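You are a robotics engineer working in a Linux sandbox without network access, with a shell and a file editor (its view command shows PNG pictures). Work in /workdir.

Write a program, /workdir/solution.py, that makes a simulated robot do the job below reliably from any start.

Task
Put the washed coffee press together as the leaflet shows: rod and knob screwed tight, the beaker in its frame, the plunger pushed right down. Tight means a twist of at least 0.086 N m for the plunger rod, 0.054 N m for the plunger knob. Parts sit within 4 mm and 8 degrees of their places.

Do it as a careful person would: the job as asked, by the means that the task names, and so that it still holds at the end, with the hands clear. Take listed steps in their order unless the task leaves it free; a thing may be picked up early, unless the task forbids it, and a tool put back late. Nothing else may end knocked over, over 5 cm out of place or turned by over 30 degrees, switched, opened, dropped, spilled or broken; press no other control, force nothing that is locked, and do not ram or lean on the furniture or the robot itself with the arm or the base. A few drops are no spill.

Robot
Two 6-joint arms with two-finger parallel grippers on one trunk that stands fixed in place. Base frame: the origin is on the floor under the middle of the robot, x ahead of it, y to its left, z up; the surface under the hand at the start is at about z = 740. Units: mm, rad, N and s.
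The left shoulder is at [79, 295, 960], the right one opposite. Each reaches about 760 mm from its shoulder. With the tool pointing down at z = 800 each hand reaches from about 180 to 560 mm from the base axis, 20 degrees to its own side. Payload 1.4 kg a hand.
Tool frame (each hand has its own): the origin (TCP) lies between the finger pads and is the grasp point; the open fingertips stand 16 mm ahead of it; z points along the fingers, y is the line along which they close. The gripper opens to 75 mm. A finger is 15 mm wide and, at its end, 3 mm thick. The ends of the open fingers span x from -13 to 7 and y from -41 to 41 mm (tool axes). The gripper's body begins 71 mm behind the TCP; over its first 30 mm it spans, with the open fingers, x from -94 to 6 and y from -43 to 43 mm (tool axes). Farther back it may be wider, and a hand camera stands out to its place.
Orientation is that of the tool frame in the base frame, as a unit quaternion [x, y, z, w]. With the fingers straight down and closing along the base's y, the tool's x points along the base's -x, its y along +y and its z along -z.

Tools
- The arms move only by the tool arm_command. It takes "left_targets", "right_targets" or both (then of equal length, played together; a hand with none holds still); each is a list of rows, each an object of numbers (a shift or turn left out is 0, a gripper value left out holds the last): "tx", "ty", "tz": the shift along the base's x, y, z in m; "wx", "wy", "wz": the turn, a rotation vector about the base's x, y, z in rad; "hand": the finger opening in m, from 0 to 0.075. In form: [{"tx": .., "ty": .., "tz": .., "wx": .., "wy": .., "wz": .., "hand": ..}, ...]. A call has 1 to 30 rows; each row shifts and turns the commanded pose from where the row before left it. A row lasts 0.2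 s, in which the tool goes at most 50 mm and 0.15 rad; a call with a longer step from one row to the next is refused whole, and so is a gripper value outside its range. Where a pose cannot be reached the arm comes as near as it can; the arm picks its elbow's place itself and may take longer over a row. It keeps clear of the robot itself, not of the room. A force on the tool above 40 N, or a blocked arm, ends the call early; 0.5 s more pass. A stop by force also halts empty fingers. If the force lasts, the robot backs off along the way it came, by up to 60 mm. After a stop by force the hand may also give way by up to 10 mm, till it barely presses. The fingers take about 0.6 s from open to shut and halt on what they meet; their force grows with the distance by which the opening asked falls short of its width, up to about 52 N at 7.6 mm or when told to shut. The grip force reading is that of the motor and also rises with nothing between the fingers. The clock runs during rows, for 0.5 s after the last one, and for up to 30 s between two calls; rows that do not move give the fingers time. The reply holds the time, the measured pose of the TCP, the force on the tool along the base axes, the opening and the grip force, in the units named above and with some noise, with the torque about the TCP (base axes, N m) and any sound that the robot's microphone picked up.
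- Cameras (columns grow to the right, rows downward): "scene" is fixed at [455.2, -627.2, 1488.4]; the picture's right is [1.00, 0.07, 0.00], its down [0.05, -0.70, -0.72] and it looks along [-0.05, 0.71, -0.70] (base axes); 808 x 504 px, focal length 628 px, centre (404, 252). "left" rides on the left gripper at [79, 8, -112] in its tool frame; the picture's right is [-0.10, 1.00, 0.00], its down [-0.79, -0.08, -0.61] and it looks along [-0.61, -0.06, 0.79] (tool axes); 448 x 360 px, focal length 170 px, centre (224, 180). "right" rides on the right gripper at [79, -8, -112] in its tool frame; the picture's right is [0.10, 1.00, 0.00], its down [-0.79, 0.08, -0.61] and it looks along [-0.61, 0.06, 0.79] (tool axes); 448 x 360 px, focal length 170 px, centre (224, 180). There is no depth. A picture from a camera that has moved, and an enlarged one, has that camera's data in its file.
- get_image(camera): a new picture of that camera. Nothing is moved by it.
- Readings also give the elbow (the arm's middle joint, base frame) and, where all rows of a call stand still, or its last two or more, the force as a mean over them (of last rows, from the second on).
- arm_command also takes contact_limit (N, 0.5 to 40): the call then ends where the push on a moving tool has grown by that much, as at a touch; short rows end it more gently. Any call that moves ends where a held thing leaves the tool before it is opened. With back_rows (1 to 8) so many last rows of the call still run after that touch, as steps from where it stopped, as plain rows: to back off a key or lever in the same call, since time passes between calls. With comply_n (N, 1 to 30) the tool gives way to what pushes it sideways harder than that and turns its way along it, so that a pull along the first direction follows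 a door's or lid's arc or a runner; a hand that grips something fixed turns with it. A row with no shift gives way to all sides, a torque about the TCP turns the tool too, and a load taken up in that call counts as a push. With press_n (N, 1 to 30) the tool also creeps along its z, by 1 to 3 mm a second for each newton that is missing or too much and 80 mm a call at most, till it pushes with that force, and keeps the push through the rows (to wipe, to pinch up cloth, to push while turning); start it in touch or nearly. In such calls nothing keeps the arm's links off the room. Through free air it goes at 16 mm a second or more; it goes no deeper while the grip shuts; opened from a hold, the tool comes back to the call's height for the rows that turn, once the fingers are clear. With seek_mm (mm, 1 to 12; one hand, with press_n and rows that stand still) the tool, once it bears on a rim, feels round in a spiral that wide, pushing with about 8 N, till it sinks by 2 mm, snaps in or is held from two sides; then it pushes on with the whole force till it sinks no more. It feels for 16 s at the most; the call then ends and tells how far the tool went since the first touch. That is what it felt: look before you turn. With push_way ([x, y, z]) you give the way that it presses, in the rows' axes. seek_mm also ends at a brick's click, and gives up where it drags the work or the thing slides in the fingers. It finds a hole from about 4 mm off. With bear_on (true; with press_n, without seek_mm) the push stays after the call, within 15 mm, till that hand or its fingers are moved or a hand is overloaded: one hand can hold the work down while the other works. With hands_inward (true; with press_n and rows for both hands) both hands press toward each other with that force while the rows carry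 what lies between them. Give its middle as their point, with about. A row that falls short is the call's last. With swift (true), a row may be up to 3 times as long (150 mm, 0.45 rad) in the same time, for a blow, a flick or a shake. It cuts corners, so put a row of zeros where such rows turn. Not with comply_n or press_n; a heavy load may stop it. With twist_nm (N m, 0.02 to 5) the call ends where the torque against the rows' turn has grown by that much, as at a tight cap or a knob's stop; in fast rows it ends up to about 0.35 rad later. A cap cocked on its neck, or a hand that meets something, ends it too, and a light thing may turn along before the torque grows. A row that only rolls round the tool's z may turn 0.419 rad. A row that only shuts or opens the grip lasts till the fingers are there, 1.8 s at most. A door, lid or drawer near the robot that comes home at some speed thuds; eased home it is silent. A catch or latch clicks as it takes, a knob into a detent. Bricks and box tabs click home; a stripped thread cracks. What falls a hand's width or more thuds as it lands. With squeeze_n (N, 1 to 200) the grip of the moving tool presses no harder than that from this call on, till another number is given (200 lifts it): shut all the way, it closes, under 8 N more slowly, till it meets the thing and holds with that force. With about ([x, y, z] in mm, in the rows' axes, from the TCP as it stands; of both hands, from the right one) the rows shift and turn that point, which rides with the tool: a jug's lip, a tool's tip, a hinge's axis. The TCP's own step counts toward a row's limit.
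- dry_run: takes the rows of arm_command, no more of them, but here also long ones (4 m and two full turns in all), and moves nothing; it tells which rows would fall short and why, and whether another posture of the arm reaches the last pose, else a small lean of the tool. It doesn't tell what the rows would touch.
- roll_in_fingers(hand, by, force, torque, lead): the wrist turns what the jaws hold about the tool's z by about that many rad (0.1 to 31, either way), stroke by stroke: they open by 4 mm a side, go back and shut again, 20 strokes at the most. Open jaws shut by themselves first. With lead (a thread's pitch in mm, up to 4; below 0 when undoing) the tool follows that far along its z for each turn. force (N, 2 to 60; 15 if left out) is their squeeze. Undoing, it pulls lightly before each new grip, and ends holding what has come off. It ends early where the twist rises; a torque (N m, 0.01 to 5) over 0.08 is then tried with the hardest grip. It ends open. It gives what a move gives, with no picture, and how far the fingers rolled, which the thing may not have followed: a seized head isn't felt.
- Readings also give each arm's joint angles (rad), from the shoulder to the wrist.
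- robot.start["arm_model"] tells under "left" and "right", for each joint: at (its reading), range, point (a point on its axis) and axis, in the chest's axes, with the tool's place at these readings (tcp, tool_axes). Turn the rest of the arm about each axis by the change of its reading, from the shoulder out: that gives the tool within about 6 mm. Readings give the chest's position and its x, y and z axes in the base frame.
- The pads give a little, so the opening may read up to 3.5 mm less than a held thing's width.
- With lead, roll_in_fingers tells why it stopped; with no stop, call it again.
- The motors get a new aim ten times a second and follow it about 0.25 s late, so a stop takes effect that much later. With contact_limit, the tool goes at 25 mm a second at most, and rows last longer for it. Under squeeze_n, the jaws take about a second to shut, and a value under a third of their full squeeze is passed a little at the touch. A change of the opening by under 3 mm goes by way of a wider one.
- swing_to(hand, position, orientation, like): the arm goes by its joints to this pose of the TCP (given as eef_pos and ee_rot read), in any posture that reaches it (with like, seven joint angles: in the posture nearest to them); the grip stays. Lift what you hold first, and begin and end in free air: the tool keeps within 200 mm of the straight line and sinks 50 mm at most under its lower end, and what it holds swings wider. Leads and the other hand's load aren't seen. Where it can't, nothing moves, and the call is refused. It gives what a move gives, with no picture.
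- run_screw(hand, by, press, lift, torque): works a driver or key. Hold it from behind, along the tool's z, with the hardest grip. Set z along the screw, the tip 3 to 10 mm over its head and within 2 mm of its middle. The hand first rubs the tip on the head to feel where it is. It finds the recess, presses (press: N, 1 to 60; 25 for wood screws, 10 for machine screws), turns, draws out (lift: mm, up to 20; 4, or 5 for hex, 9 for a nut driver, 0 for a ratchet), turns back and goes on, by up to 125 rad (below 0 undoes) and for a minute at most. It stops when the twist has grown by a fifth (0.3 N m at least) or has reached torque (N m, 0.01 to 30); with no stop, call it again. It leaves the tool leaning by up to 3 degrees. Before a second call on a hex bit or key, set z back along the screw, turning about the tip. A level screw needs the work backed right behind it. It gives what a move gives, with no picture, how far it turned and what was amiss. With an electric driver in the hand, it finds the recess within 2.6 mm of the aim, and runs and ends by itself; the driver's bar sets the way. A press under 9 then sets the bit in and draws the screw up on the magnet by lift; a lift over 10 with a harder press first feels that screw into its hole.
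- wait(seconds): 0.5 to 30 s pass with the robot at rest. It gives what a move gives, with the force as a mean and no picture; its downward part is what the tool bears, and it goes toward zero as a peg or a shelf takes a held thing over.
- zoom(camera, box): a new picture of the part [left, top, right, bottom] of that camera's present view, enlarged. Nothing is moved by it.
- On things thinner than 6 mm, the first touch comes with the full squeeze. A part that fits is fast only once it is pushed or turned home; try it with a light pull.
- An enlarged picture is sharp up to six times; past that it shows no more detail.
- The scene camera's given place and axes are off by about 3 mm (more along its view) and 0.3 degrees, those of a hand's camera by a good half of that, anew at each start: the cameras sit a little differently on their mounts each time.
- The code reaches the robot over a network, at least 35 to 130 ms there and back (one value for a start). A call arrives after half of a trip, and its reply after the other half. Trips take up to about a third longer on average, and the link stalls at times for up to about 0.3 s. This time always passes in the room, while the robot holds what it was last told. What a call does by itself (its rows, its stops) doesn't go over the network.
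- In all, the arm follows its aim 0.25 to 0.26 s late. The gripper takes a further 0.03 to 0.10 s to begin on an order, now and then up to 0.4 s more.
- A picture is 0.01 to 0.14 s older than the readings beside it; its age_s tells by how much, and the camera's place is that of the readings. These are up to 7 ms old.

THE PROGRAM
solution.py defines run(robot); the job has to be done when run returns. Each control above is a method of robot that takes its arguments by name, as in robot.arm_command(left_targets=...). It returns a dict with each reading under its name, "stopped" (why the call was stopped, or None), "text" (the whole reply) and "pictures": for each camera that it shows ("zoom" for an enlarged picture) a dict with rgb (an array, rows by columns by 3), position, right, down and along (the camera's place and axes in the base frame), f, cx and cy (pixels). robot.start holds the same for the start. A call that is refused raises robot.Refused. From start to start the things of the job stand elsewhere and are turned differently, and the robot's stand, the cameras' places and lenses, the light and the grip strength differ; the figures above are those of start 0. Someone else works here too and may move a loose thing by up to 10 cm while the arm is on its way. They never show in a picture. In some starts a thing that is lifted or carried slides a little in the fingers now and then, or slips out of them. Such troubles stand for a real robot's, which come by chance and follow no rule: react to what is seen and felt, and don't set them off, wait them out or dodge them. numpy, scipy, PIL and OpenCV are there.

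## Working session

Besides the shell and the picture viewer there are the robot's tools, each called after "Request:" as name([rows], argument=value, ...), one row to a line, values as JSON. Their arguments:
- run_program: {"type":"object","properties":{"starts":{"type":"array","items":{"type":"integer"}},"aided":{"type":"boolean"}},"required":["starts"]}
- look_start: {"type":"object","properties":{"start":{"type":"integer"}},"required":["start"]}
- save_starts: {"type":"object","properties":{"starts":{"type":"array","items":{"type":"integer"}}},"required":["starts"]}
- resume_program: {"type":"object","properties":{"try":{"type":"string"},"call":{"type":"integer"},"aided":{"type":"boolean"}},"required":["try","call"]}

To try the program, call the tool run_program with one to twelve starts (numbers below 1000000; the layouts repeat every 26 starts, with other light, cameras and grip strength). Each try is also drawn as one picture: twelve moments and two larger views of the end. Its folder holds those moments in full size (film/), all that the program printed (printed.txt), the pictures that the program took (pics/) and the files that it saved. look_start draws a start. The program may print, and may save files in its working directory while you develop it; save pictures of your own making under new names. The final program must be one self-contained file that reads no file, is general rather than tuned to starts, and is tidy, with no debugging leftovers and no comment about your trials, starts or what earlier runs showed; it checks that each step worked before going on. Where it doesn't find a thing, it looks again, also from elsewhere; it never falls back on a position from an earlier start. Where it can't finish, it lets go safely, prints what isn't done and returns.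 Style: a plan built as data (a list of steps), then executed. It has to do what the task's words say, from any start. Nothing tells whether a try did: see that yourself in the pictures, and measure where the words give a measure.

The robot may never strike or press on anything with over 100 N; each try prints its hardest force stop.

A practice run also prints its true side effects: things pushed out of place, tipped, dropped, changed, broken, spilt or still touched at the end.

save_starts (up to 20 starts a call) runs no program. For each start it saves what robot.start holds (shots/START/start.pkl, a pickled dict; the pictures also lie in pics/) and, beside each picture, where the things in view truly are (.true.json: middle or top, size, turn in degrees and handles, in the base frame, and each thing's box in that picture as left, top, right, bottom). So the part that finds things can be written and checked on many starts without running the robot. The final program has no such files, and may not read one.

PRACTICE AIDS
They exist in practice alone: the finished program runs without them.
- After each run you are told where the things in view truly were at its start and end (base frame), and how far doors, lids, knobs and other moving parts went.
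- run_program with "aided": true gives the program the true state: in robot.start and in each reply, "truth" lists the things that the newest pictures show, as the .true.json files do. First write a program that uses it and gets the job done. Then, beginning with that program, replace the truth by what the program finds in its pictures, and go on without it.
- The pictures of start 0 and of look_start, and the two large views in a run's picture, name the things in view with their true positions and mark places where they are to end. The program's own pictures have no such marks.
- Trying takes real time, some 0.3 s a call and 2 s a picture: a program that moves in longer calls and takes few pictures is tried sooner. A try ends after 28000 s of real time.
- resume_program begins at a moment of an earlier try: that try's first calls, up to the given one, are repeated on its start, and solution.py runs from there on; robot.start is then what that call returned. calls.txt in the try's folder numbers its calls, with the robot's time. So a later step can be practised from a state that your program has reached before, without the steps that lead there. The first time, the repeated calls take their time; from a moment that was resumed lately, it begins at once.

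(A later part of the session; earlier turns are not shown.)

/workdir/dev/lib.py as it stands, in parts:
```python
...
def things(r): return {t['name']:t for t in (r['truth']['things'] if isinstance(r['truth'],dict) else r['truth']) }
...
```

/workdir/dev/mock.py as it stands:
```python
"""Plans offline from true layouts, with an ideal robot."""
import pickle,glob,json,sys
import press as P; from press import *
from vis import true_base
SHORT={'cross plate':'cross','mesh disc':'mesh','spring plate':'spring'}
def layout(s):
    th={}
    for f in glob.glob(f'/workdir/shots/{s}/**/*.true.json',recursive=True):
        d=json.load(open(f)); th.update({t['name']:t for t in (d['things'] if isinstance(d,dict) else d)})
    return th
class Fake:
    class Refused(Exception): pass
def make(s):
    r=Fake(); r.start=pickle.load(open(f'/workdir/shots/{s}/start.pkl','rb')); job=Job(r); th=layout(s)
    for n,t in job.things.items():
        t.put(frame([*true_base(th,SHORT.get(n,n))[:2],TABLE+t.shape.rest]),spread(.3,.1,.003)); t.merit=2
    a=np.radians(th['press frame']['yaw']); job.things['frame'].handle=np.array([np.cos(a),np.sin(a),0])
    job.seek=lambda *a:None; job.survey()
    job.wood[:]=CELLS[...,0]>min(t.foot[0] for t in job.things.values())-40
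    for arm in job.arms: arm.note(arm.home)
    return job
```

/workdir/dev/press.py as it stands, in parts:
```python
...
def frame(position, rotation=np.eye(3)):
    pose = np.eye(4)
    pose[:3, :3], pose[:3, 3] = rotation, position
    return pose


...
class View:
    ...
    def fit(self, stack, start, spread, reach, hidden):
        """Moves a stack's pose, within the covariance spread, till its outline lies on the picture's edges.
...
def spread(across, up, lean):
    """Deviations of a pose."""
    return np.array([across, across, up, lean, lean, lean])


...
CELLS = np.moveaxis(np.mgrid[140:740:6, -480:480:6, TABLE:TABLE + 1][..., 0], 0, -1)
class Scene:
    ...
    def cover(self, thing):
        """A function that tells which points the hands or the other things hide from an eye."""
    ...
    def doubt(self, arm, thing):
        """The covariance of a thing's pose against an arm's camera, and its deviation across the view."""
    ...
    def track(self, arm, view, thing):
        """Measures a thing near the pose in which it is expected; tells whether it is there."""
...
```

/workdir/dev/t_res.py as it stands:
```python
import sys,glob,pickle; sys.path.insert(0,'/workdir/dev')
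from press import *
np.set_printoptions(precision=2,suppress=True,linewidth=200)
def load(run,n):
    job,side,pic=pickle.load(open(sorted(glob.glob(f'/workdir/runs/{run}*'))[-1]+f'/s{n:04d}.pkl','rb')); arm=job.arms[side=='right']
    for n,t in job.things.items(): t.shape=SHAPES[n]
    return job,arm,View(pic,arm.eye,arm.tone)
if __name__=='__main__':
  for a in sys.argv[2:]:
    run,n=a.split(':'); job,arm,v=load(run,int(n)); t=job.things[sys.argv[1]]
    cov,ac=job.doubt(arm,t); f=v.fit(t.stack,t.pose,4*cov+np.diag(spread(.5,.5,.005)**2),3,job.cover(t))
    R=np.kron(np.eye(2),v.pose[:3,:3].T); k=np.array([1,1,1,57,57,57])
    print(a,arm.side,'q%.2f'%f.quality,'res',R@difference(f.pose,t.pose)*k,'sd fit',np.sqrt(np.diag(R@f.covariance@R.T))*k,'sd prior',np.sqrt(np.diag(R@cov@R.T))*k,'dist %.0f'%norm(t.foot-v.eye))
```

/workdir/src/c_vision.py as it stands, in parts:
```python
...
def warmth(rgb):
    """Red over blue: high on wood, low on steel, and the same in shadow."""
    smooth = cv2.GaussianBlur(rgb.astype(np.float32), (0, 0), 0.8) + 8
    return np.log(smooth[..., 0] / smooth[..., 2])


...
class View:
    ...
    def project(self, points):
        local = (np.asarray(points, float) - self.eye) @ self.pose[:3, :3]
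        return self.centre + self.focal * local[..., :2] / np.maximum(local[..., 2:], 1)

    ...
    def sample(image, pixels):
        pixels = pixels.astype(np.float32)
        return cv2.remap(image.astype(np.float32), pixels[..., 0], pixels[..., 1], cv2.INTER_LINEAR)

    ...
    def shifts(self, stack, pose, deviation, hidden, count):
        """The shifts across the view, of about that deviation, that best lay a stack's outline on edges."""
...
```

View /workdir/tmp/b.png

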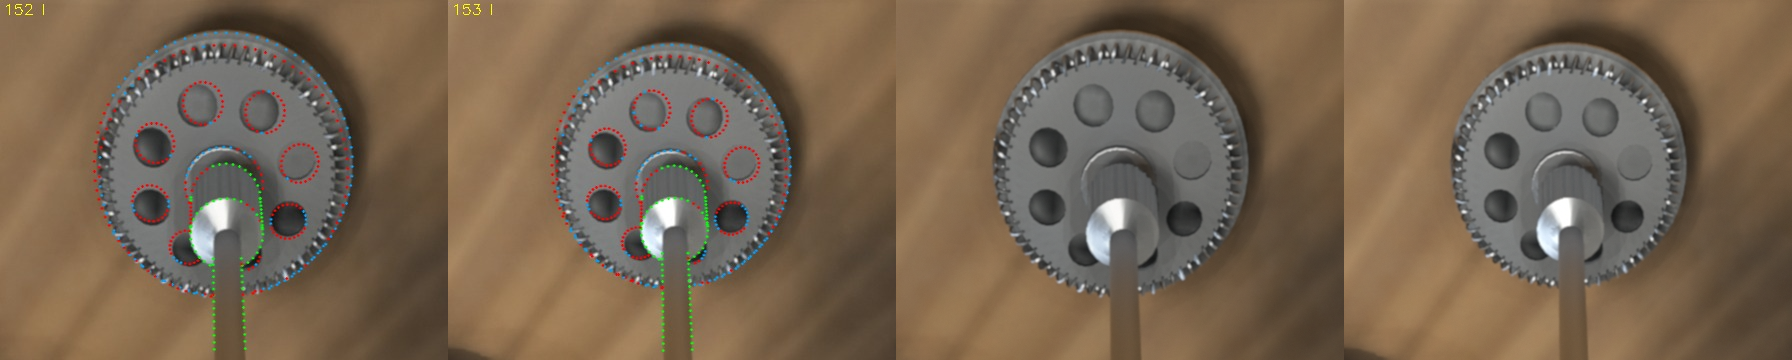

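View /workdir/tmp/a.png

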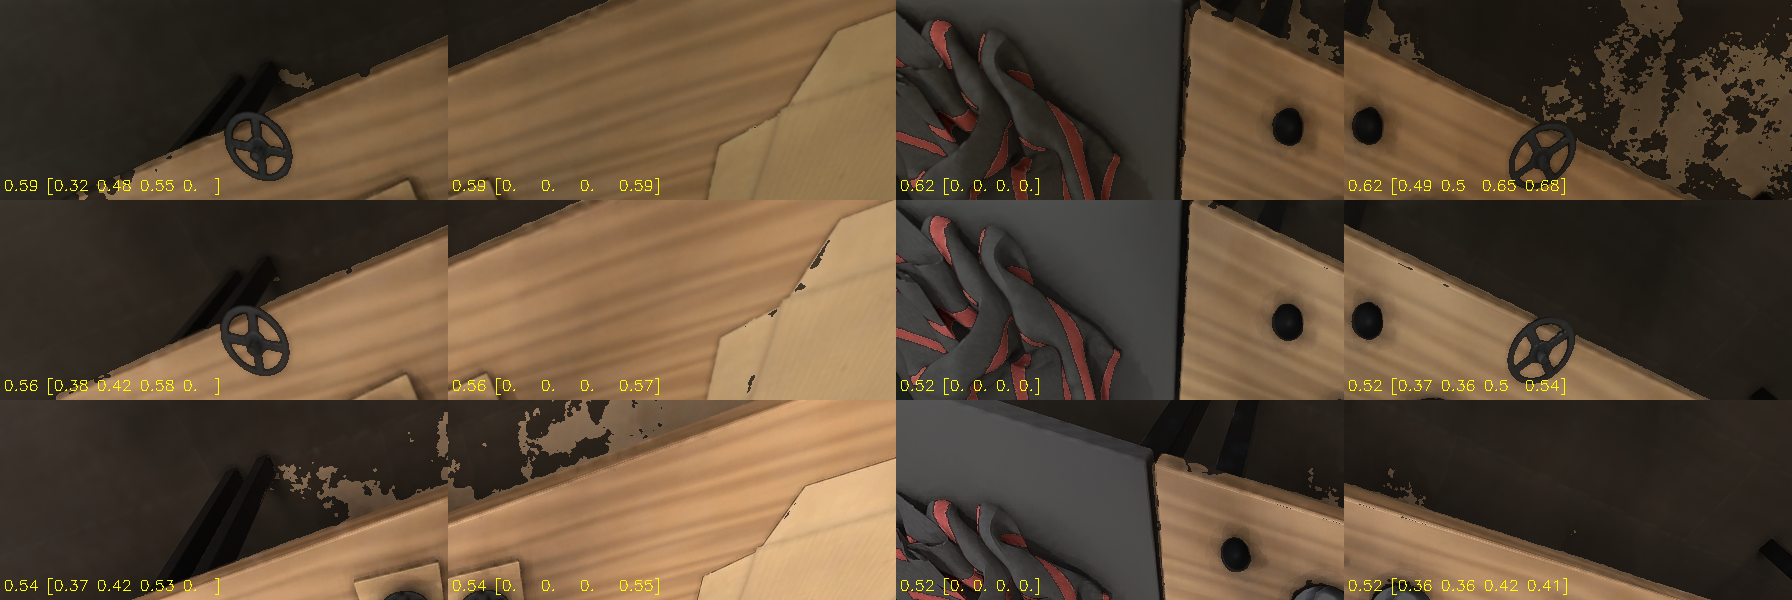

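```bash
cd /workdir/dev; cat > t_floor.py <<'E'
from t_res import *
from mock import layout
import os
rows=[]
for run in sorted(glob.glob('/workdir/runs/03[345]_start*')):
    name=os.path.basename(run); s=int(name[9:])%26
    if s==0: continue
    edge=layout(s)['pizza box lid flap']['centre'][0]-205
    job0,i,n1=pickle.load(open(run+'/step1.pkl','rb'))
    ns=[n for n in sorted(int(os.path.basename(f)[1:5]) for f in glob.glob(run+'/s0*.pkl')) if n<=n1]
    cs=[]
    for n in ns:
        job,arm,v=load(name,n); px=v.project(CELLS); ins=v.sample(v.inside,px)>.99
        cs.append(np.where(ins,arm.tone[0]-v.sample(cv2.blur(warmth(v.rgb),(3,3)),px),np.nan))
    cs=np.array(cs); line=f'{name} edge {edge:.0f}'
    import warnings; warnings.simplefilter('ignore')
    mid=abs(CELLS[...,1]+50)<120
    fl=np.nanmedian(cs,0)[mid&(CELLS[...,0]<edge-25)]; tb=np.nanmedian(cs,0)[mid&(CELLS[...,0]>edge+15)&(CELLS[...,0]<edge+60)]
    line+=' floor %s table %s |'%(np.nanpercentile(fl,[1,10,50]) if np.isfinite(fl).any() else '',np.nanpercentile(tb,[30,60]))
    for th,k in ((.11,3),(.08,3),(.08,5),(.06,3),(.06,5)):
        w=np.nansum(np.where(np.isnan(cs),0,np.where(cs<th,1,-3)),0)
        h=cv2.convexHull(np.float32(CELLS[cv2.erode(np.uint8(w>0),np.ones((k,k)))>0,:2]))
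        line+=' %4.0f'%max(cv2.pointPolygonTest(h,(edge,y),True) for y in(-150,-50,50))
    print(line)
E
python3 t_floor.py; cat > t_hang.py <<'E'
from t_res import *
import re,os
for run in sorted(glob.glob('/workdir/runs/03[345]_start*')):
    name=os.path.basename(run); line=name
    for n,r in re.findall(r'\[(\d+)\] hangs (\w+)',open(run+'/log.txt').read())[:2]:
        job,arm,v=load(name,int(n)); b=job.things['cross plate']; job.track(arm,v,arm.held); v.pose=arm.eye
        cov=4*job.doubt(arm,b)[0]+np.diag(spread(.5,.5,.005)**2); hid=job.cover(b); line+=f' | {arm.held.name} {r}'
        for up in (0,22,-22):
            p=frame(Z*up)@b.pose
            fs=[v.fit(b.stack,p,cov,3,hid)]+[v.fit(b.stack,frame(s)@p,cov,1.4,hid) for s in v.shifts(b.stack,p,3,hid,2)]
            f=max(filter(None,fs),key=lambda f:f.quality); line+='  %.2f(%3.0f)'%(f.quality,(f.pose-b.pose)[2,3])
    print(line)
E
python3 t_hang.py
```

```text
033_start12 edge 280 floor [0.16 0.18 0.22] table [-0.    0.01] |  -18  -18  -24  -22  -28
033_start2 edge 230 floor [0.3  0.31 0.34] table [0.   0.02] |  -16  -16  -23  -16  -24
033_start3 edge 230 floor [0.2  0.21 0.23] table [0.02 0.04] |   -1   -1  -12   -6  -13
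033_start5 edge 230 floor [0.21 0.22 0.24] table [0.02 0.03] |   -6   -6  -12   -6  -12
033_start6 edge 230 floor [0.14 0.17 0.28] table [-0.02  0.  ] |   -0  -12  -18  -12  -18
033_start7 edge 280 floor [0.13 0.17 0.22] table [0.   0.03] |   -5   -5  -14   -8  -14
033_start8 edge 330 floor [0.13 0.16 0.2 ] table [-0.03 -0.  ] |   -2   -2   -8   -2   -8
034_start27 edge 280 floor [0.15 0.17 0.2 ] table [0.   0.02] |   -9   -9  -18  -11  -19
034_start28 edge 230 floor [0.26 0.28 0.29] table [-0.    0.02] |  -16  -16  -23  -16  -32
034_start30 edge 230 floor [0.11 0.17 0.36] table [-0.    0.03] |  -13  -14  -24  -16  -24
034_start31 edge 230 floor [0.22 0.24 0.27] table [-0.    0.01] |  -13  -14  -23  -15  -23
034_start32 edge 230 floor [0.16 0.19 0.24] table [-0.01  0.01] |   -0   -0  -18   -1  -18
034_start35 edge 230 floor [0.22 0.22 0.25] table [-0.    0.01] |   -6   -7  -13   -7  -14
034_start36 edge 330 floor [0.13 0.16 0.2 ] table [-0.02 -0.  ] |    3    3   -3    3  -15
034_start37 edge 230 floor [0.19 0.22 0.3 ] table [0.03 0.04] |   -1   -6  -12   -6  -12
035_start27 edge 280 floor [0.15 0.17 0.19] table [0.   0.02] |   -9   -9  -18  -11  -18
035_start30 edge 230 floor [0.12 0.34 0.37] table [-0.    0.03] |  -13  -14  -24  -15  -24
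035_start53 edge 280 floor [0.09 0.12 0.22] table [-0.04 -0.02] |   68  -10  -21  -11  -22
035_start54 edge 230 floor [0.23 0.25 0.27] table [0.01 0.02] |  -15  -16  -23  -16  -25
035_start56 edge 230 floor [0.22 0.23 0.24] table [0.02 0.03] |  -21  -22  -30  -24  -30
035_start59 edge 280 floor [0.13 0.16 0.24] table [-0.02  0.  ] |  -10  -10  -16  -10  -16
035_start61 edge 230 floor [0.19 0.2  0.25] table [-0.    0.01] |   -6   -8  -14   -8  -14
035_start82 edge 230 floor [0.28 0.28 0.3 ] table [0.01 0.03] |  -17  -17  -24  -18  -34
033_start0 | rod True  0.52(  2)  0.49(  2)  0.15(-19) | knob True  0.48(  0)  0.42(  4)  0.28(-12)
033_start12 | rod True  0.52(  2)  0.17( 11)  0.17(-19) | knob True  0.55(  1)  0.55(  1)  0.33( -7)
033_start2 | rod True  0.45(  0)  0.14( 16)  0.15(-17) | knob False  0.18( -2)  0.19( 23)  0.13(-23)
033_start3 | rod True  0.50(  1)  0.14( 19)  0.15(-16) | knob True  0.59(  1)  0.59(  1)  0.53(  0)
033_start5 | rod True  0.49(  2)  0.41(  3)  0.13(-18) | knob True  0.59(  0)  0.59(  0)  0.37( -8)
033_start6 | rod True  0.42(  1)  0.14( 18)  0.14(-19) | knob True  0.56(  1)  0.56(  1)  0.34( -8)
033_start7 | rod True  0.41(  2)  0.17( 15)  0.14(-22) | knob True  0.60(  1)  0.60(  1)  0.34( -8)
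033_start8 | rod True  0.54(  1)  0.14( 18)  0.14(-18) | knob True  0.57(  2)  0.57(  2)  0.31(-16)
034_start27 | rod True  0.57(  1)  0.15( 25)  0.15(-24)
034_start28 | rod True  0.47(  2)  0.15( 22)  0.15(-21) | knob True  0.58(  2)  0.57(  2)  0.32( -8)
034_start30 | rod True  0.34(  0)  0.30(  0)  0.22( -6) | knob True  0.58(  1)  0.59(  1)  0.33( -9)
034_start31 | rod True  0.55(  1)  0.15( 25)  0.16(-13) | knob True  0.54(  2)  0.54(  2)  0.33( -7)
034_start32 | rod True  0.44(  3)  0.18( 16)  0.16(-21) | knob True  0.58(  1)  0.57(  2)  0.48( -0)
034_start35 | rod True  0.49(  1)  0.17( 21)  0.16(-15) | knob True  0.57(  2)  0.56(  2)  0.35( -6)
034_start36 | rod True  0.57(  1)  0.17( 17)  0.15(-15) | knob True  0.61(  2)  0.61(  2)  0.34( -7)
034_start37 | rod True  0.54(  2)  0.51(  2)  0.24( -6) | knob True  0.58(  1)  0.59(  2)  0.50( -1)
035_start27 | rod True  0.48(  1)  0.13( 20)  0.16(-18) | knob True  0.57(  1)  0.58(  1)  0.36( -3)
035_start30 | rod True  0.53(  1)  0.53(  1)  0.14(-23) | knob True  0.60(  2)  0.60(  2)  0.32(-10)
035_start53 | rod True  0.55(  1)  0.14( 27)  0.16(-23) | knob True  0.56(  2)  0.56(  2)  0.47( -1)
035_start54 | rod True  0.49(  1)  0.16( 23)  0.15(-15) | knob True  0.55(  2)  0.54(  2)  0.32( -5)
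035_start56 | rod True  0.47(  2)  0.44(  2)  0.17(-18) | knob True  0.62(  2)  0.62(  2)  0.44(  1)
035_start59 | rod True  0.47(  2)  0.17( 25)  0.16(-17) | knob True  0.64(  1)  0.64(  1)  0.35(-11)
035_start61 | rod True  0.55(  1)  0.54(  2)  0.15(-20) | knob True  0.60(  2)  0.59(  2)  0.33(-10)
035_start82 | rod False  0.32(  3)  0.29(  3)  0.16(-16) | rod True  0.33(  3)  0.13( 16)  0.22( -8)
```

```bash
cd /workdir; wc -l src/*.py; cat src/a_geometry.py src/b_shapes.py src/c_vision.py
```

```text
  134 src/a_geometry.py
   91 src/b_shapes.py
  206 src/c_vision.py
  146 src/d_belief.py
  255 src/e_arm.py
  202 src/f_scene.py
  209 src/g_plan.py
  527 src/h_job.py
   35 src/z_run.py
 1805 total
"""Puts a coffee press together with two soft arms, guided by their hand cameras.

Lengths are in mm, angles in rad, forces in N. PLAN, at the end of the file, lists the steps.
"""
from collections import namedtuple
from contextlib import suppress
from dataclasses import dataclass
from itertools import islice, product

import cv2
import numpy as np
from numpy.linalg import inv, norm
from scipy.spatial.transform import Rotation

TABLE = 740.0
X, Y, Z = np.eye(3)


class Trouble(Exception):
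    """A step did not work out."""


# ---------------------------------------------------------------- geometry

def turn(vector):
    return cv2.Rodrigues(np.asarray(vector, float))[0]


def rotvec(matrix):
    return Rotation.from_matrix(matrix).as_rotvec()


def frame(position, rotation=np.eye(3)):
    pose = np.eye(4)
    pose[:3, :3], pose[:3, 3] = rotation, position
    return pose


def apply(pose, points):
    return np.asarray(points, float) @ pose[:3, :3].T + pose[:3, 3]


def unit(vector):
    return vector / np.maximum(norm(vector, axis=-1, keepdims=True), 1e-12)


def difference(a, b):
    """Shift and turn that take pose b to pose a."""
    return np.r_[a[:3, 3] - b[:3, 3], rotvec(a[:3, :3] @ b[:3, :3].T)]


def moved(pose, step):
    return frame(pose[:3, 3] + step[:3], turn(step[3:]) @ pose[:3, :3])


def spun(pose, centre, vector):
    """The pose turned by a rotation vector about a point."""
    return frame(centre, turn(vector)) @ frame(-centre) @ pose


def lean_between(a, b):
    """The rotation vector that takes direction a to direction b."""
    axis = np.cross(a, b)
    return unit(axis) * np.arctan2(norm(axis), a @ b)


def pointing(position, yaw, tilt):
    """Tool pose with the fingers leaning by tilt from straight down, towards the heading yaw."""
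    return frame(position, turn(Z * yaw) @ turn(Y * (np.pi - tilt)))


def heading(tool):
    return np.arctan2(-tool[0, 1], tool[1, 1])


def camera_pose(picture):
    axes = np.array([picture["right"], picture["down"], picture["along"]]).T
    return frame(picture["position"], Rotation.from_matrix(axes).as_matrix())


# ---------------------------------------------------------------- arm kinematics

AXES = np.array([Z, Y, Y, Y, X, Z])
LINKS = np.array([[20, 0, 0], [0, 0, 264], [-60, 0, 245], [0, 0, 73.5], [0, 0, 0], [44, 0, 166.6]])
LOWEST = np.array([-2.2, -1.2, 0.5, -1.45, -1.3, -1.95])
HIGHEST = np.array([2.2, 1.9, 2.9, 1.45, 1.3, 1.95])
MASSES = np.array([1.4, 1.0, 0.45, 0.4, 0.7])


class Posture:
    """An arm's links at given joint angles."""

    def __init__(self, base, angles):
        self.frames = []
        rotation, point = np.eye(3), base
        for axis, link, angle in zip(AXES, LINKS, angles):
            rotation = rotation @ turn(axis * angle)
            self.frames.append(frame(point, rotation))
            point = point + rotation @ link
        self.frames = np.array(self.frames)
        self.tool = frame(point, rotation)
        self.points = self.frames[:, :3, 3]
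        self.axes = np.einsum("nij,nj->ni", self.frames[:, :3, :3], AXES)

    def jacobian(self, point):
        return np.vstack([np.cross(self.axes, point - self.points).T, self.axes.T])

    def weight(self):
        """The torque of the arm's own weight about each joint, in N m."""
        centres = np.vstack([(self.points[1:] + self.points[[2, 3, 4, 5, 5]])[:4] / 2, apply(self.tool, [-38, 0, -100])])
        levers = centres[None] - self.points[:, None]
        torques = np.einsum("jmk,jk->jm", np.cross(levers, -Z), self.axes) * MASSES * 0.00981
        return np.triu(torques, -1).sum(1)


def solve(base, tool):
    """The joint angles that give a tool pose, or None out of reach."""
    wrist = apply(tool, -LINKS[5]) - base
    swing = np.arctan2(wrist[1], wrist[0])
    axes = turn(-Z * swing) @ tool[:3, :3]
    pitch = np.arctan2(axes[0, 2], axes[2, 2]) % (2 * np.pi)
    out = np.hypot(*wrist[:2]) - LINKS[0, 0] - LINKS[3, 2] * np.sin(pitch)
    up = wrist[2] - LINKS[3, 2] * np.cos(pitch)
    upper, fore = norm(LINKS[1:3], axis=1)
    cosine = (out ** 2 + up ** 2 - upper ** 2 - fore ** 2) / (2 * upper * fore)
    if abs(cosine) > 1:
        return None
    bend = np.arccos(cosine)
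    shoulder = np.arctan2(out, up) - np.arctan2(fore * np.sin(bend), upper + fore * cosine)
    elbow = bend - np.arctan2(LINKS[2, 0], LINKS[2, 2])
    return np.array([swing, shoulder, elbow, pitch - shoulder - elbow,
                     -np.arcsin(axes[1, 2]), np.arctan2(axes[1, 0], axes[1, 1])])


# ---------------------------------------------------------------- the parts

@dataclass
class Shape:
    """A round part, with heights from its foot.

    rings (radius, height) and walls (radius, from, to) are its visible edges; solids (inner radius,
    outer radius, from, to) hide what lies behind them; marks (height, inner radius, outer radius,
    look, poor share, good share) tell it from other things; rest is its foot's height over the table,
    quality the share of its edges that a picture usually shows.
    """
    radius: float
    height: float
    rest: float = 0.0
    mass: float = 0.02
    quality: float = 0.65
    rings: tuple = ()
    walls: tuple = ()
    solids: tuple = ()
    ball: tuple = ()
    holes: tuple = ()
    marks: tuple = ()


SHAPES = {
    "cross plate": Shape(
        29, 18, rings=((29, 1.8), (29, 0), (24.9, 1.8), (24.9, 0), (9.1, 1.8), (3, 18)), walls=((4, 4, 16.5),),
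        solids=((24.9, 29, 0, 1.8), (0, 4, 0, 17)),
        marks=((2, 25.5, 28.3, "grey", .25, .75), (2, 34, 40, "wood", .5, .95), (2, 13, 20, "wood", .25, .6),
               (4, 0, 6, "grey", .3, .8))),
    "mesh disc": Shape(
        30, 1, rest=18, mass=0.01, quality=0.8, rings=((30.1, 0.8), (4.25, 0.8)), solids=((4.25, 30, -2.4, 0.8),),
        marks=((1, 14, 22, "grey", .75, .95), (1, 22, 27, "grey", .6, .95), (1, 35, 41, "wood", .5, .95),
               (1, 6, 20, "lit", .55, .85), (1, 0, 2.5, "wood", -.3, .3))),
    "spring plate": Shape(
        29.5, 4, rest=18, quality=0.6, rings=((9, 3.8), (4.25, 3.8), (28.8, 2.5)), holes=(8, 18, 4.3, 2.3),
        solids=((4.25, 28, 0, 2.3), (4.25, 9, 0, 3.8)),
        marks=((3, 7, 11, "grey", .5, .9), (3, 24, 27, "grey", .4, .8), (3, 16, 20, "wood", .05, .25),
               (3, 35, 41, "wood", .5, .95))),
    "rod": Shape(
        8, 148, rest=8, mass=0.04, quality=0.48, rings=((8, 0), (8, 16), (3, 139), (2, 148)),
        walls=((8, 1, 15), (3, 26, 137), (2.5, 140, 147)), solids=((0, 8, 0, 16), (0, 3, 16, 139), (0, 2.5, 139, 147.5)),
        marks=((17, 0, 6, "grey", .2, .8), (8, 12, 17, "wood", .5, .9), (16, 8, 8, "rim", .1, .6),
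               (145, 0, 2, "grey", .1, .7))),
    "lid": Shape(
        35.5, 38, mass=0.04, quality=0.6, rings=((35.5, 13), (29.5, 0.3), (9.2, 36.6)), walls=((9.2, 26, 36),),
        solids=((3.4, 9.2, 20, 36.6), (28, 29.5, 0.3, 13), (3.4, 35.5, 12.5, 13), (3.4, 33.6, 11.8, 13.6),
                (3.4, 28, 13, 18), (3.4, 18, 18, 23)),
        marks=((17, 15, 30, "grey", .45, .8), (13, 41, 47, "wood", .45, .9), (33, 0, 7, "dark", .4, .85),
               (17, 18, 30, "lit", .5, .9))),
    "knob": Shape(
        13.3, 25, mass=0.01, quality=0.73, ball=(13.2, 12), solids=((0, 11, 5, 19), (0, 7, 1, 23)),
        marks=((12, 0, 10, "dark", .5, .9), (12, 0, 10, "grey", .3, .7), (12, 20, 27, "wood", .6, .95),
               (12, 20, 27, "lit", .6, .95))),
    "frame": Shape(
        37, 73, quality=0.68, rings=((36.8, 73), (34.2, 55.5), (36.8, 5.5)), solids=((34.2, 35, 55.5, 72),),
        marks=((6, 0, 30, "grey", .2, .6), (73, 36.8, 36.8, "rim", .1, .6), (5.5, 36.8, 36.8, "rim", .05, .5))),
    "beaker": Shape(
        33, 118.5, mass=0.1, quality=0.62, rings=((33.1, 118.4), (31.7, 118.6), (32.6, 1)), walls=((33, 5, 112),),
        solids=((31.6, 32.3, 0, 117.5),), marks=((118.5, 32.3, 32.3, "rim", .1, .7),)),
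}


def hidden_by_solids(solids, points, eye, margin):
    """Which points have one of the solids, grown by margin, between them and the eye."""
    if not len(solids):
        return np.zeros(len(points), bool)
    inner, outer, low, high = np.array(solids, float).T[:, :, None]
    ray = eye - points
    rise = np.where(abs(ray[:, 2]) < 1e-6, 1e-6, ray[:, 2])
    ends = np.array([(low - margin - points[:, 2]) / rise, (high + margin - points[:, 2]) / rise])
    first, last = np.clip(ends.min(0), 0, 1), np.clip(ends.max(0), 0, 1)
    nearest = np.clip(-(points * ray)[:, :2].sum(1) / np.maximum((ray[:, :2] ** 2).sum(1), 1e-9), first, last)
    radii = norm(points[:, :2] + np.array([first, last, nearest])[..., None] * ray[:, :2], axis=-1)
    return ((last > first) & (radii[2] < outer + margin) & (radii[:2].max(0) > inner - margin)).any(0)


def hidden_by_hand(opening, points, eye):
    """Which points, in the tool's frame, lie behind the fingers or the gripper's body."""
    half = opening / 2
    blocks = [[(0, 0, 1, 18), (0, 0, -1, 70), (1, 0, 0, 8), (-1, 0, 1.1, 25), (0, -side, 0, 1 - half),
               (0, side, .36, half + 10.5)] for side in (1, -1)]
    blocks.append([(0, 0, 1, -56), (0, 0, -1, 200), (1, 0, 0, 6), (-1, 0, 0, 96), (0, 1, 0, 48), (0, -1, 0, 48)])
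    blocks = np.array(blocks)
    room = blocks[..., 3:] - blocks[..., :3] @ points.T
    rate = blocks[..., :3] @ (eye - points).T
    limit = room / np.where(abs(rate) < 1e-9, 1e-9, rate)
    first, last = np.where(rate < 0, limit, 0).max(1), np.where(rate >= 0, limit, 1).min(1)
    return (np.minimum(last, 1) > np.maximum(first, 0)).any(0)


# ---------------------------------------------------------------- reading pictures

Fit = namedtuple("Fit", "pose covariance quality points weights")


def warmth(rgb):
    """Red over blue: high on wood, low on steel, and the same in shadow."""
    smooth = cv2.GaussianBlur(rgb.astype(np.float32), (0, 0), 0.8) + 8
    return np.log(smooth[..., 0] / smooth[..., 2])


def wood_tone(rgb):
    """Warmth and brightness of the table's wood in a camera's picture."""
    values = warmth(rgb)
    wood = (values > 0.3) & (values < 0.9)
    if wood.mean() < 0.01:
        return 0.55, 120.0
    tone = np.percentile(values[wood], 70)
    return tone, np.median(rgb.mean(2)[wood & (abs(values - tone) < 0.06)])


def grain(image):
    """The cosine and sine of twice the direction across the edges at each pixel; small where there is no edge."""
    dx, dy = cv2.Sobel(image, -1, 1, 0) / 8, cv2.Sobel(image, -1, 0, 1) / 8
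    xx, yy, xy = (cv2.GaussianBlur(p.sum(2), (0, 0), 0.8) for p in (dx * dx, dy * dy, dx * dy))
    return np.array([xx - yy, 2 * xy]) / (xx + yy + 0.035 ** 2)


class View:
    """A picture, and the pose from which it is believed to be taken."""

    def __init__(self, picture, pose, tone):
        wood, light = tone
        self.pose, self.focal = pose, picture["f"]
        self.centre = np.array([picture["cx"], picture["cy"]]) - 0.5
        self.rgb = picture["rgb"]
        smooth = cv2.GaussianBlur(self.rgb.astype(np.float32), (0, 0), 0.6)
        bright, cool = smooth.mean(2) / light, wood - warmth(self.rgb)
        self.grey = np.clip((cool - 0.08) / 0.3, 0, 1)
        self.dark = np.clip((0.62 - bright) / 0.2, 0, 1)
        self.colour = np.dstack([bright, 2 * (smooth[..., 0] - np.exp(wood - 0.5) * smooth[..., 2]) / light])
        self.rough = np.dstack([0.3 * np.minimum(bright, 1.2), np.clip(cool / 0.5, 0, 1)])
        self.inside = np.ones(bright.shape)

    @property
    def eye(self):
        return self.pose[:3, 3]

    def project(self, points):
        local = (np.asarray(points, float) - self.eye) @ self.pose[:3, :3]
        return self.centre + self.focal * local[..., :2] / np.maximum(local[..., 2:], 1)

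    @staticmethod
    def sample(image, pixels):
        pixels = pixels.astype(np.float32)
        return cv2.remap(image.astype(np.float32), pixels[..., 0], pixels[..., 1], cv2.INTER_LINEAR)

    def likeness(self, shape, foot, xs, ys):
        """How well an upright shape's marks match, for each place on a grid."""
        step, result = xs[1] - xs[0], 1.0
        marks = [mark for mark in shape.marks if mark[3] != "wood" or foot < TABLE + 60]
        for height, inner, outer, look, poor, good in marks:
            pixels = self.project(np.stack(np.broadcast_arrays(xs[None], ys[:, None], foot + height), -1))
            inside = self.sample(self.inside, pixels)
            span = np.arange(-int(outer / step) - 2, int(outer / step) + 3) * step
            radius, angle = np.hypot(span, span[:, None]), np.arctan2(span[:, None], span)
            ring = np.clip(1 + np.minimum(radius - inner, outer - radius) / step, 0, 1)

            def mean(image, weight=1.0):
                kernel = (ring * weight / ring.sum()).astype(np.float32)
                return cv2.filter2D(image, -1, kernel, borderType=cv2.BORDER_CONSTANT)

            if look == "rim":
                cosine, sine = grain(self.sample(self.colour, pixels)) * cv2.erode(inside, np.ones((5, 5)))
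                share = mean(cosine, np.cos(2 * angle)) + mean(sine, np.sin(2 * angle))
            else:
                mask = self.sample(self.grey if look in ("grey", "wood") else self.dark, pixels)
                share = mean((1 - mask if look in ("wood", "lit") else mask) * inside)
            share = (share / np.maximum(mean(inside), 0.75) - poor) / (good - poor)
            result = result * np.clip(np.minimum(share, 0.9 + 0.1 * share), 0, None)
        return result ** (1 / len(marks))

    def candidates(self, shape, foot, low, high, count):
        """The best places, with their likeness, for an upright shape within a rectangle."""
        step, pad = 1.5, 34
        xs, ys = (np.arange(a - pad * step, b + pad * step, step) for a, b in zip(low, high))
        score = cv2.GaussianBlur(self.likeness(shape, foot, xs, ys).astype(np.float32), (0, 0), 0.7)
        score, xs, ys = score[pad:-pad, pad:-pad], xs[pad:-pad], ys[pad:-pad]
        for _ in range(count):
            row, column = np.unravel_index(score.argmax(), score.shape)
            if score[row, column] < 0.45:
                return
            yield float(score[row, column]), np.array([xs[column], ys[row], foot])
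            score[np.hypot(xs - xs[column], ys[:, None] - ys[row]) < 20] = 0

    def outline(self, stack, pose, hidden):
        """Points and directions, in its own frame, along the edges that a stack of shapes turns to the eye."""
        eye, points, tangents, solids = apply(inv(pose), self.eye), [], [], []

        def circle(centre, radius, u=X, v=Y):
            angle = np.linspace(0, 2 * np.pi, int(14 + 2.4 * radius), endpoint=False)[:, None]
            points.append(centre + radius * (np.cos(angle) * u + np.sin(angle) * v))
            tangents.append(np.cos(angle) * v - np.sin(angle) * u)

        for shape, foot in stack:
            solids += [(a, b, foot + low, foot + high) for a, b, low, high in shape.solids]
            for radius, height in shape.rings:
                circle(Z * (foot + height), radius)
            for (radius, low, high), side in product(shape.walls, (1, -1)):
                angle = np.arctan2(eye[1], eye[0]) + side * np.arccos(min(1, radius / np.hypot(*eye[:2])))
                heights = foot + np.linspace(low, high, int(4 + (high - low) / 2.5))[:, None]
                points.append([radius * np.cos(angle), radius * np.sin(angle), 0] + heights * Z)
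                tangents.append(0 * heights + Z)
            if shape.ball:
                radius, centre = shape.ball[0], Z * (foot + shape.ball[1])
                ray = eye - centre
                sine, across = radius / norm(ray), unit(np.cross(ray, [0.01, 0, 1]))
                for u in (across, np.cross(unit(ray), across)):
                    circle(centre + ray * sine ** 2, radius * np.sqrt(1 - sine ** 2), u, np.cross(unit(ray), u))
            if shape.holes:
                count, pitch, radius, height = shape.holes
                angles = np.linspace(0, 2 * np.pi, 96, endpoint=False)
                tracks = apply(pose, [np.c_[out * np.cos(angles), out * np.sin(angles), 0 * angles + foot + height]
                                      for out in pitch + radius * np.array([0, -1.4, 1.3])])
                middle, inner, outer = self.sample(self.colour, self.project(tracks))
                odd = np.minimum(norm(middle - inner, axis=1), norm(middle - outer, axis=1))
                phase = np.angle(np.exp(1j * count * angles) @ (odd * ~hidden(tracks[0], self.eye)))
                for angle in (phase + 2 * np.pi * np.arange(count)) / count:
                    circle(np.array([pitch * np.cos(angle), pitch * np.sin(angle), foot + height]), radius)
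        points, tangents = np.vstack(points), np.vstack(tangents)
        free = ~hidden_by_solids(solids, points, eye, -0.1)
        return points[free], tangents[free]

    def shifts(self, stack, pose, deviation, hidden, count):
        """The shifts across the view, of about that deviation, that best lay a stack's outline on edges."""
        points, tangents = self.outline(stack, pose, hidden)
        points, tangents = apply(pose, points), tangents @ pose[:3, :3].T
        seen = ~hidden(points, self.eye)
        if seen.sum() < 12:
            return
        points, tangents = points[seen], tangents[seen]
        step = np.median((points - self.eye) @ self.pose[:3, 2]) / self.focal
        scale = min(1, 1.3 * step)
        image = grain(cv2.resize(self.colour, None, fx=scale, fy=scale, interpolation=cv2.INTER_AREA))
        along = unit(self.project(points + 0.1 * tangents) - self.project(points)) @ [1j, 1]
        reach = int(np.clip(3 * deviation, 4, 30) * scale / step)
        grid = np.mgrid[-reach:reach + 1, -reach:reach + 1].reshape(2, -1).T
        pixels = (self.project(points) + 0.5) * scale - 0.5 + grid[:, None]
        score = self.sample(image[0], pixels) @ (along ** 2).real - self.sample(image[1], pixels) @ (along ** 2).imag
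        grid = grid * step / scale
        score = score / len(points) - 0.01 * (norm(grid, axis=1) / deviation) ** 2
        for _ in range(count):
            best = grid[score.argmax()]
            yield self.pose[:3, :2] @ best
            score[norm(grid - best, axis=1) < 2.5] = -np.inf

    def edges(self, points, tangents, reach, image):
        """For each outline point: its normal in the picture, the distance to the nearest edge, and a weight."""
        pixels = self.project(points)
        along = unit(self.project(points + 0.1 * tangents) - pixels)
        normal = along[:, ::-1] * [1, -1]
        step = max(0.5, reach / 4)
        offsets = np.arange(-12, 13) * step
        line = pixels[:, None] + offsets[:, None] * normal[:, None]
        profile = sum(self.sample(image, line + k * along[:, None]) for k in (-1.2, 0, 1.2)) / 3
        slope = norm(profile[:, 2:] - profile[:, :-2], axis=2)
        usual = max(0.04, 0.4 * np.percentile(slope.max(1), 70))
        before, here, after = slope[:, :-2], slope[:, 1:-1], slope[:, 2:]
        distance = offsets[2:-2] + step / 2 * (before - after) / np.minimum(before - 2 * here + after, -1e-9)
        peak = (here > before) & (here >= after)
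        weight = peak * here ** 2 / (here ** 2 + usual ** 2) * np.exp(-0.5 * np.minimum(abs(distance) / reach, 9) ** 2)
        best = np.arange(len(points)), weight.argmax(1)
        return normal, np.where(peak[best], distance[best], 0), weight[best]

    def fit(self, stack, start, spread, reach, hidden):
        """Moves a stack's pose, within the covariance spread, till its outline lies on the picture's edges.

        Edges are sought reach mm from the outline at first; hidden tells which points other things cover.
        """
        pose, prior = start, inv(spread)
        for index, span in enumerate(np.r_[reach, np.geomspace(reach, 0.2, int(4 + 2.5 * np.log(reach / 0.2))), 0.2]):
            if index % 3 == 0:
                local, directions = self.outline(stack, pose, hidden)
                pixels = self.project(apply(pose, local))
                seen = ((pixels > 4) & (pixels < np.array(self.inside.shape[::-1]) - 5)).all(1)
                total = (len(local) + seen.sum()) / 2
                seen &= ~hidden(apply(pose, local), self.eye)
                local, directions = local[seen], directions[seen]
                if len(local) < max(12, 0.15 * total):
                    return None
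            points = apply(pose, local)
            ahead = (points - self.eye) @ self.pose[:3, :3]
            width = max(0.7, span * self.focal / max(np.median(ahead[:, 2]), 1))
            normal, error, weight = self.edges(points, directions @ pose[:3, :3].T, width,
                                               self.rough if span > 1.5 else self.colour)
            gradient = np.c_[normal, -(normal * ahead[:, :2]).sum(1) / ahead[:, 2]] * self.focal / ahead[:, 2:]
            gradient = gradient @ self.pose[:3, :3].T
            jacobian = np.c_[gradient, np.cross(points - pose[:3, 3], gradient)] / width
            information = jacobian.T @ (jacobian * weight[:, None])
            pull = jacobian.T @ (weight * error / width)
            last, pose = pose, moved(pose, np.linalg.solve(information + prior, pull - prior @ difference(pose, start)))
        covariance = inv(information / 4 + np.diag(1 / np.square([40, 40, 40, .5, .5, .5])))
        quality = weight.sum() / max(len(weight), 0.35 * total)
        return Fit(moved(last, covariance @ pull / 4), covariance, quality, points, weight)
```

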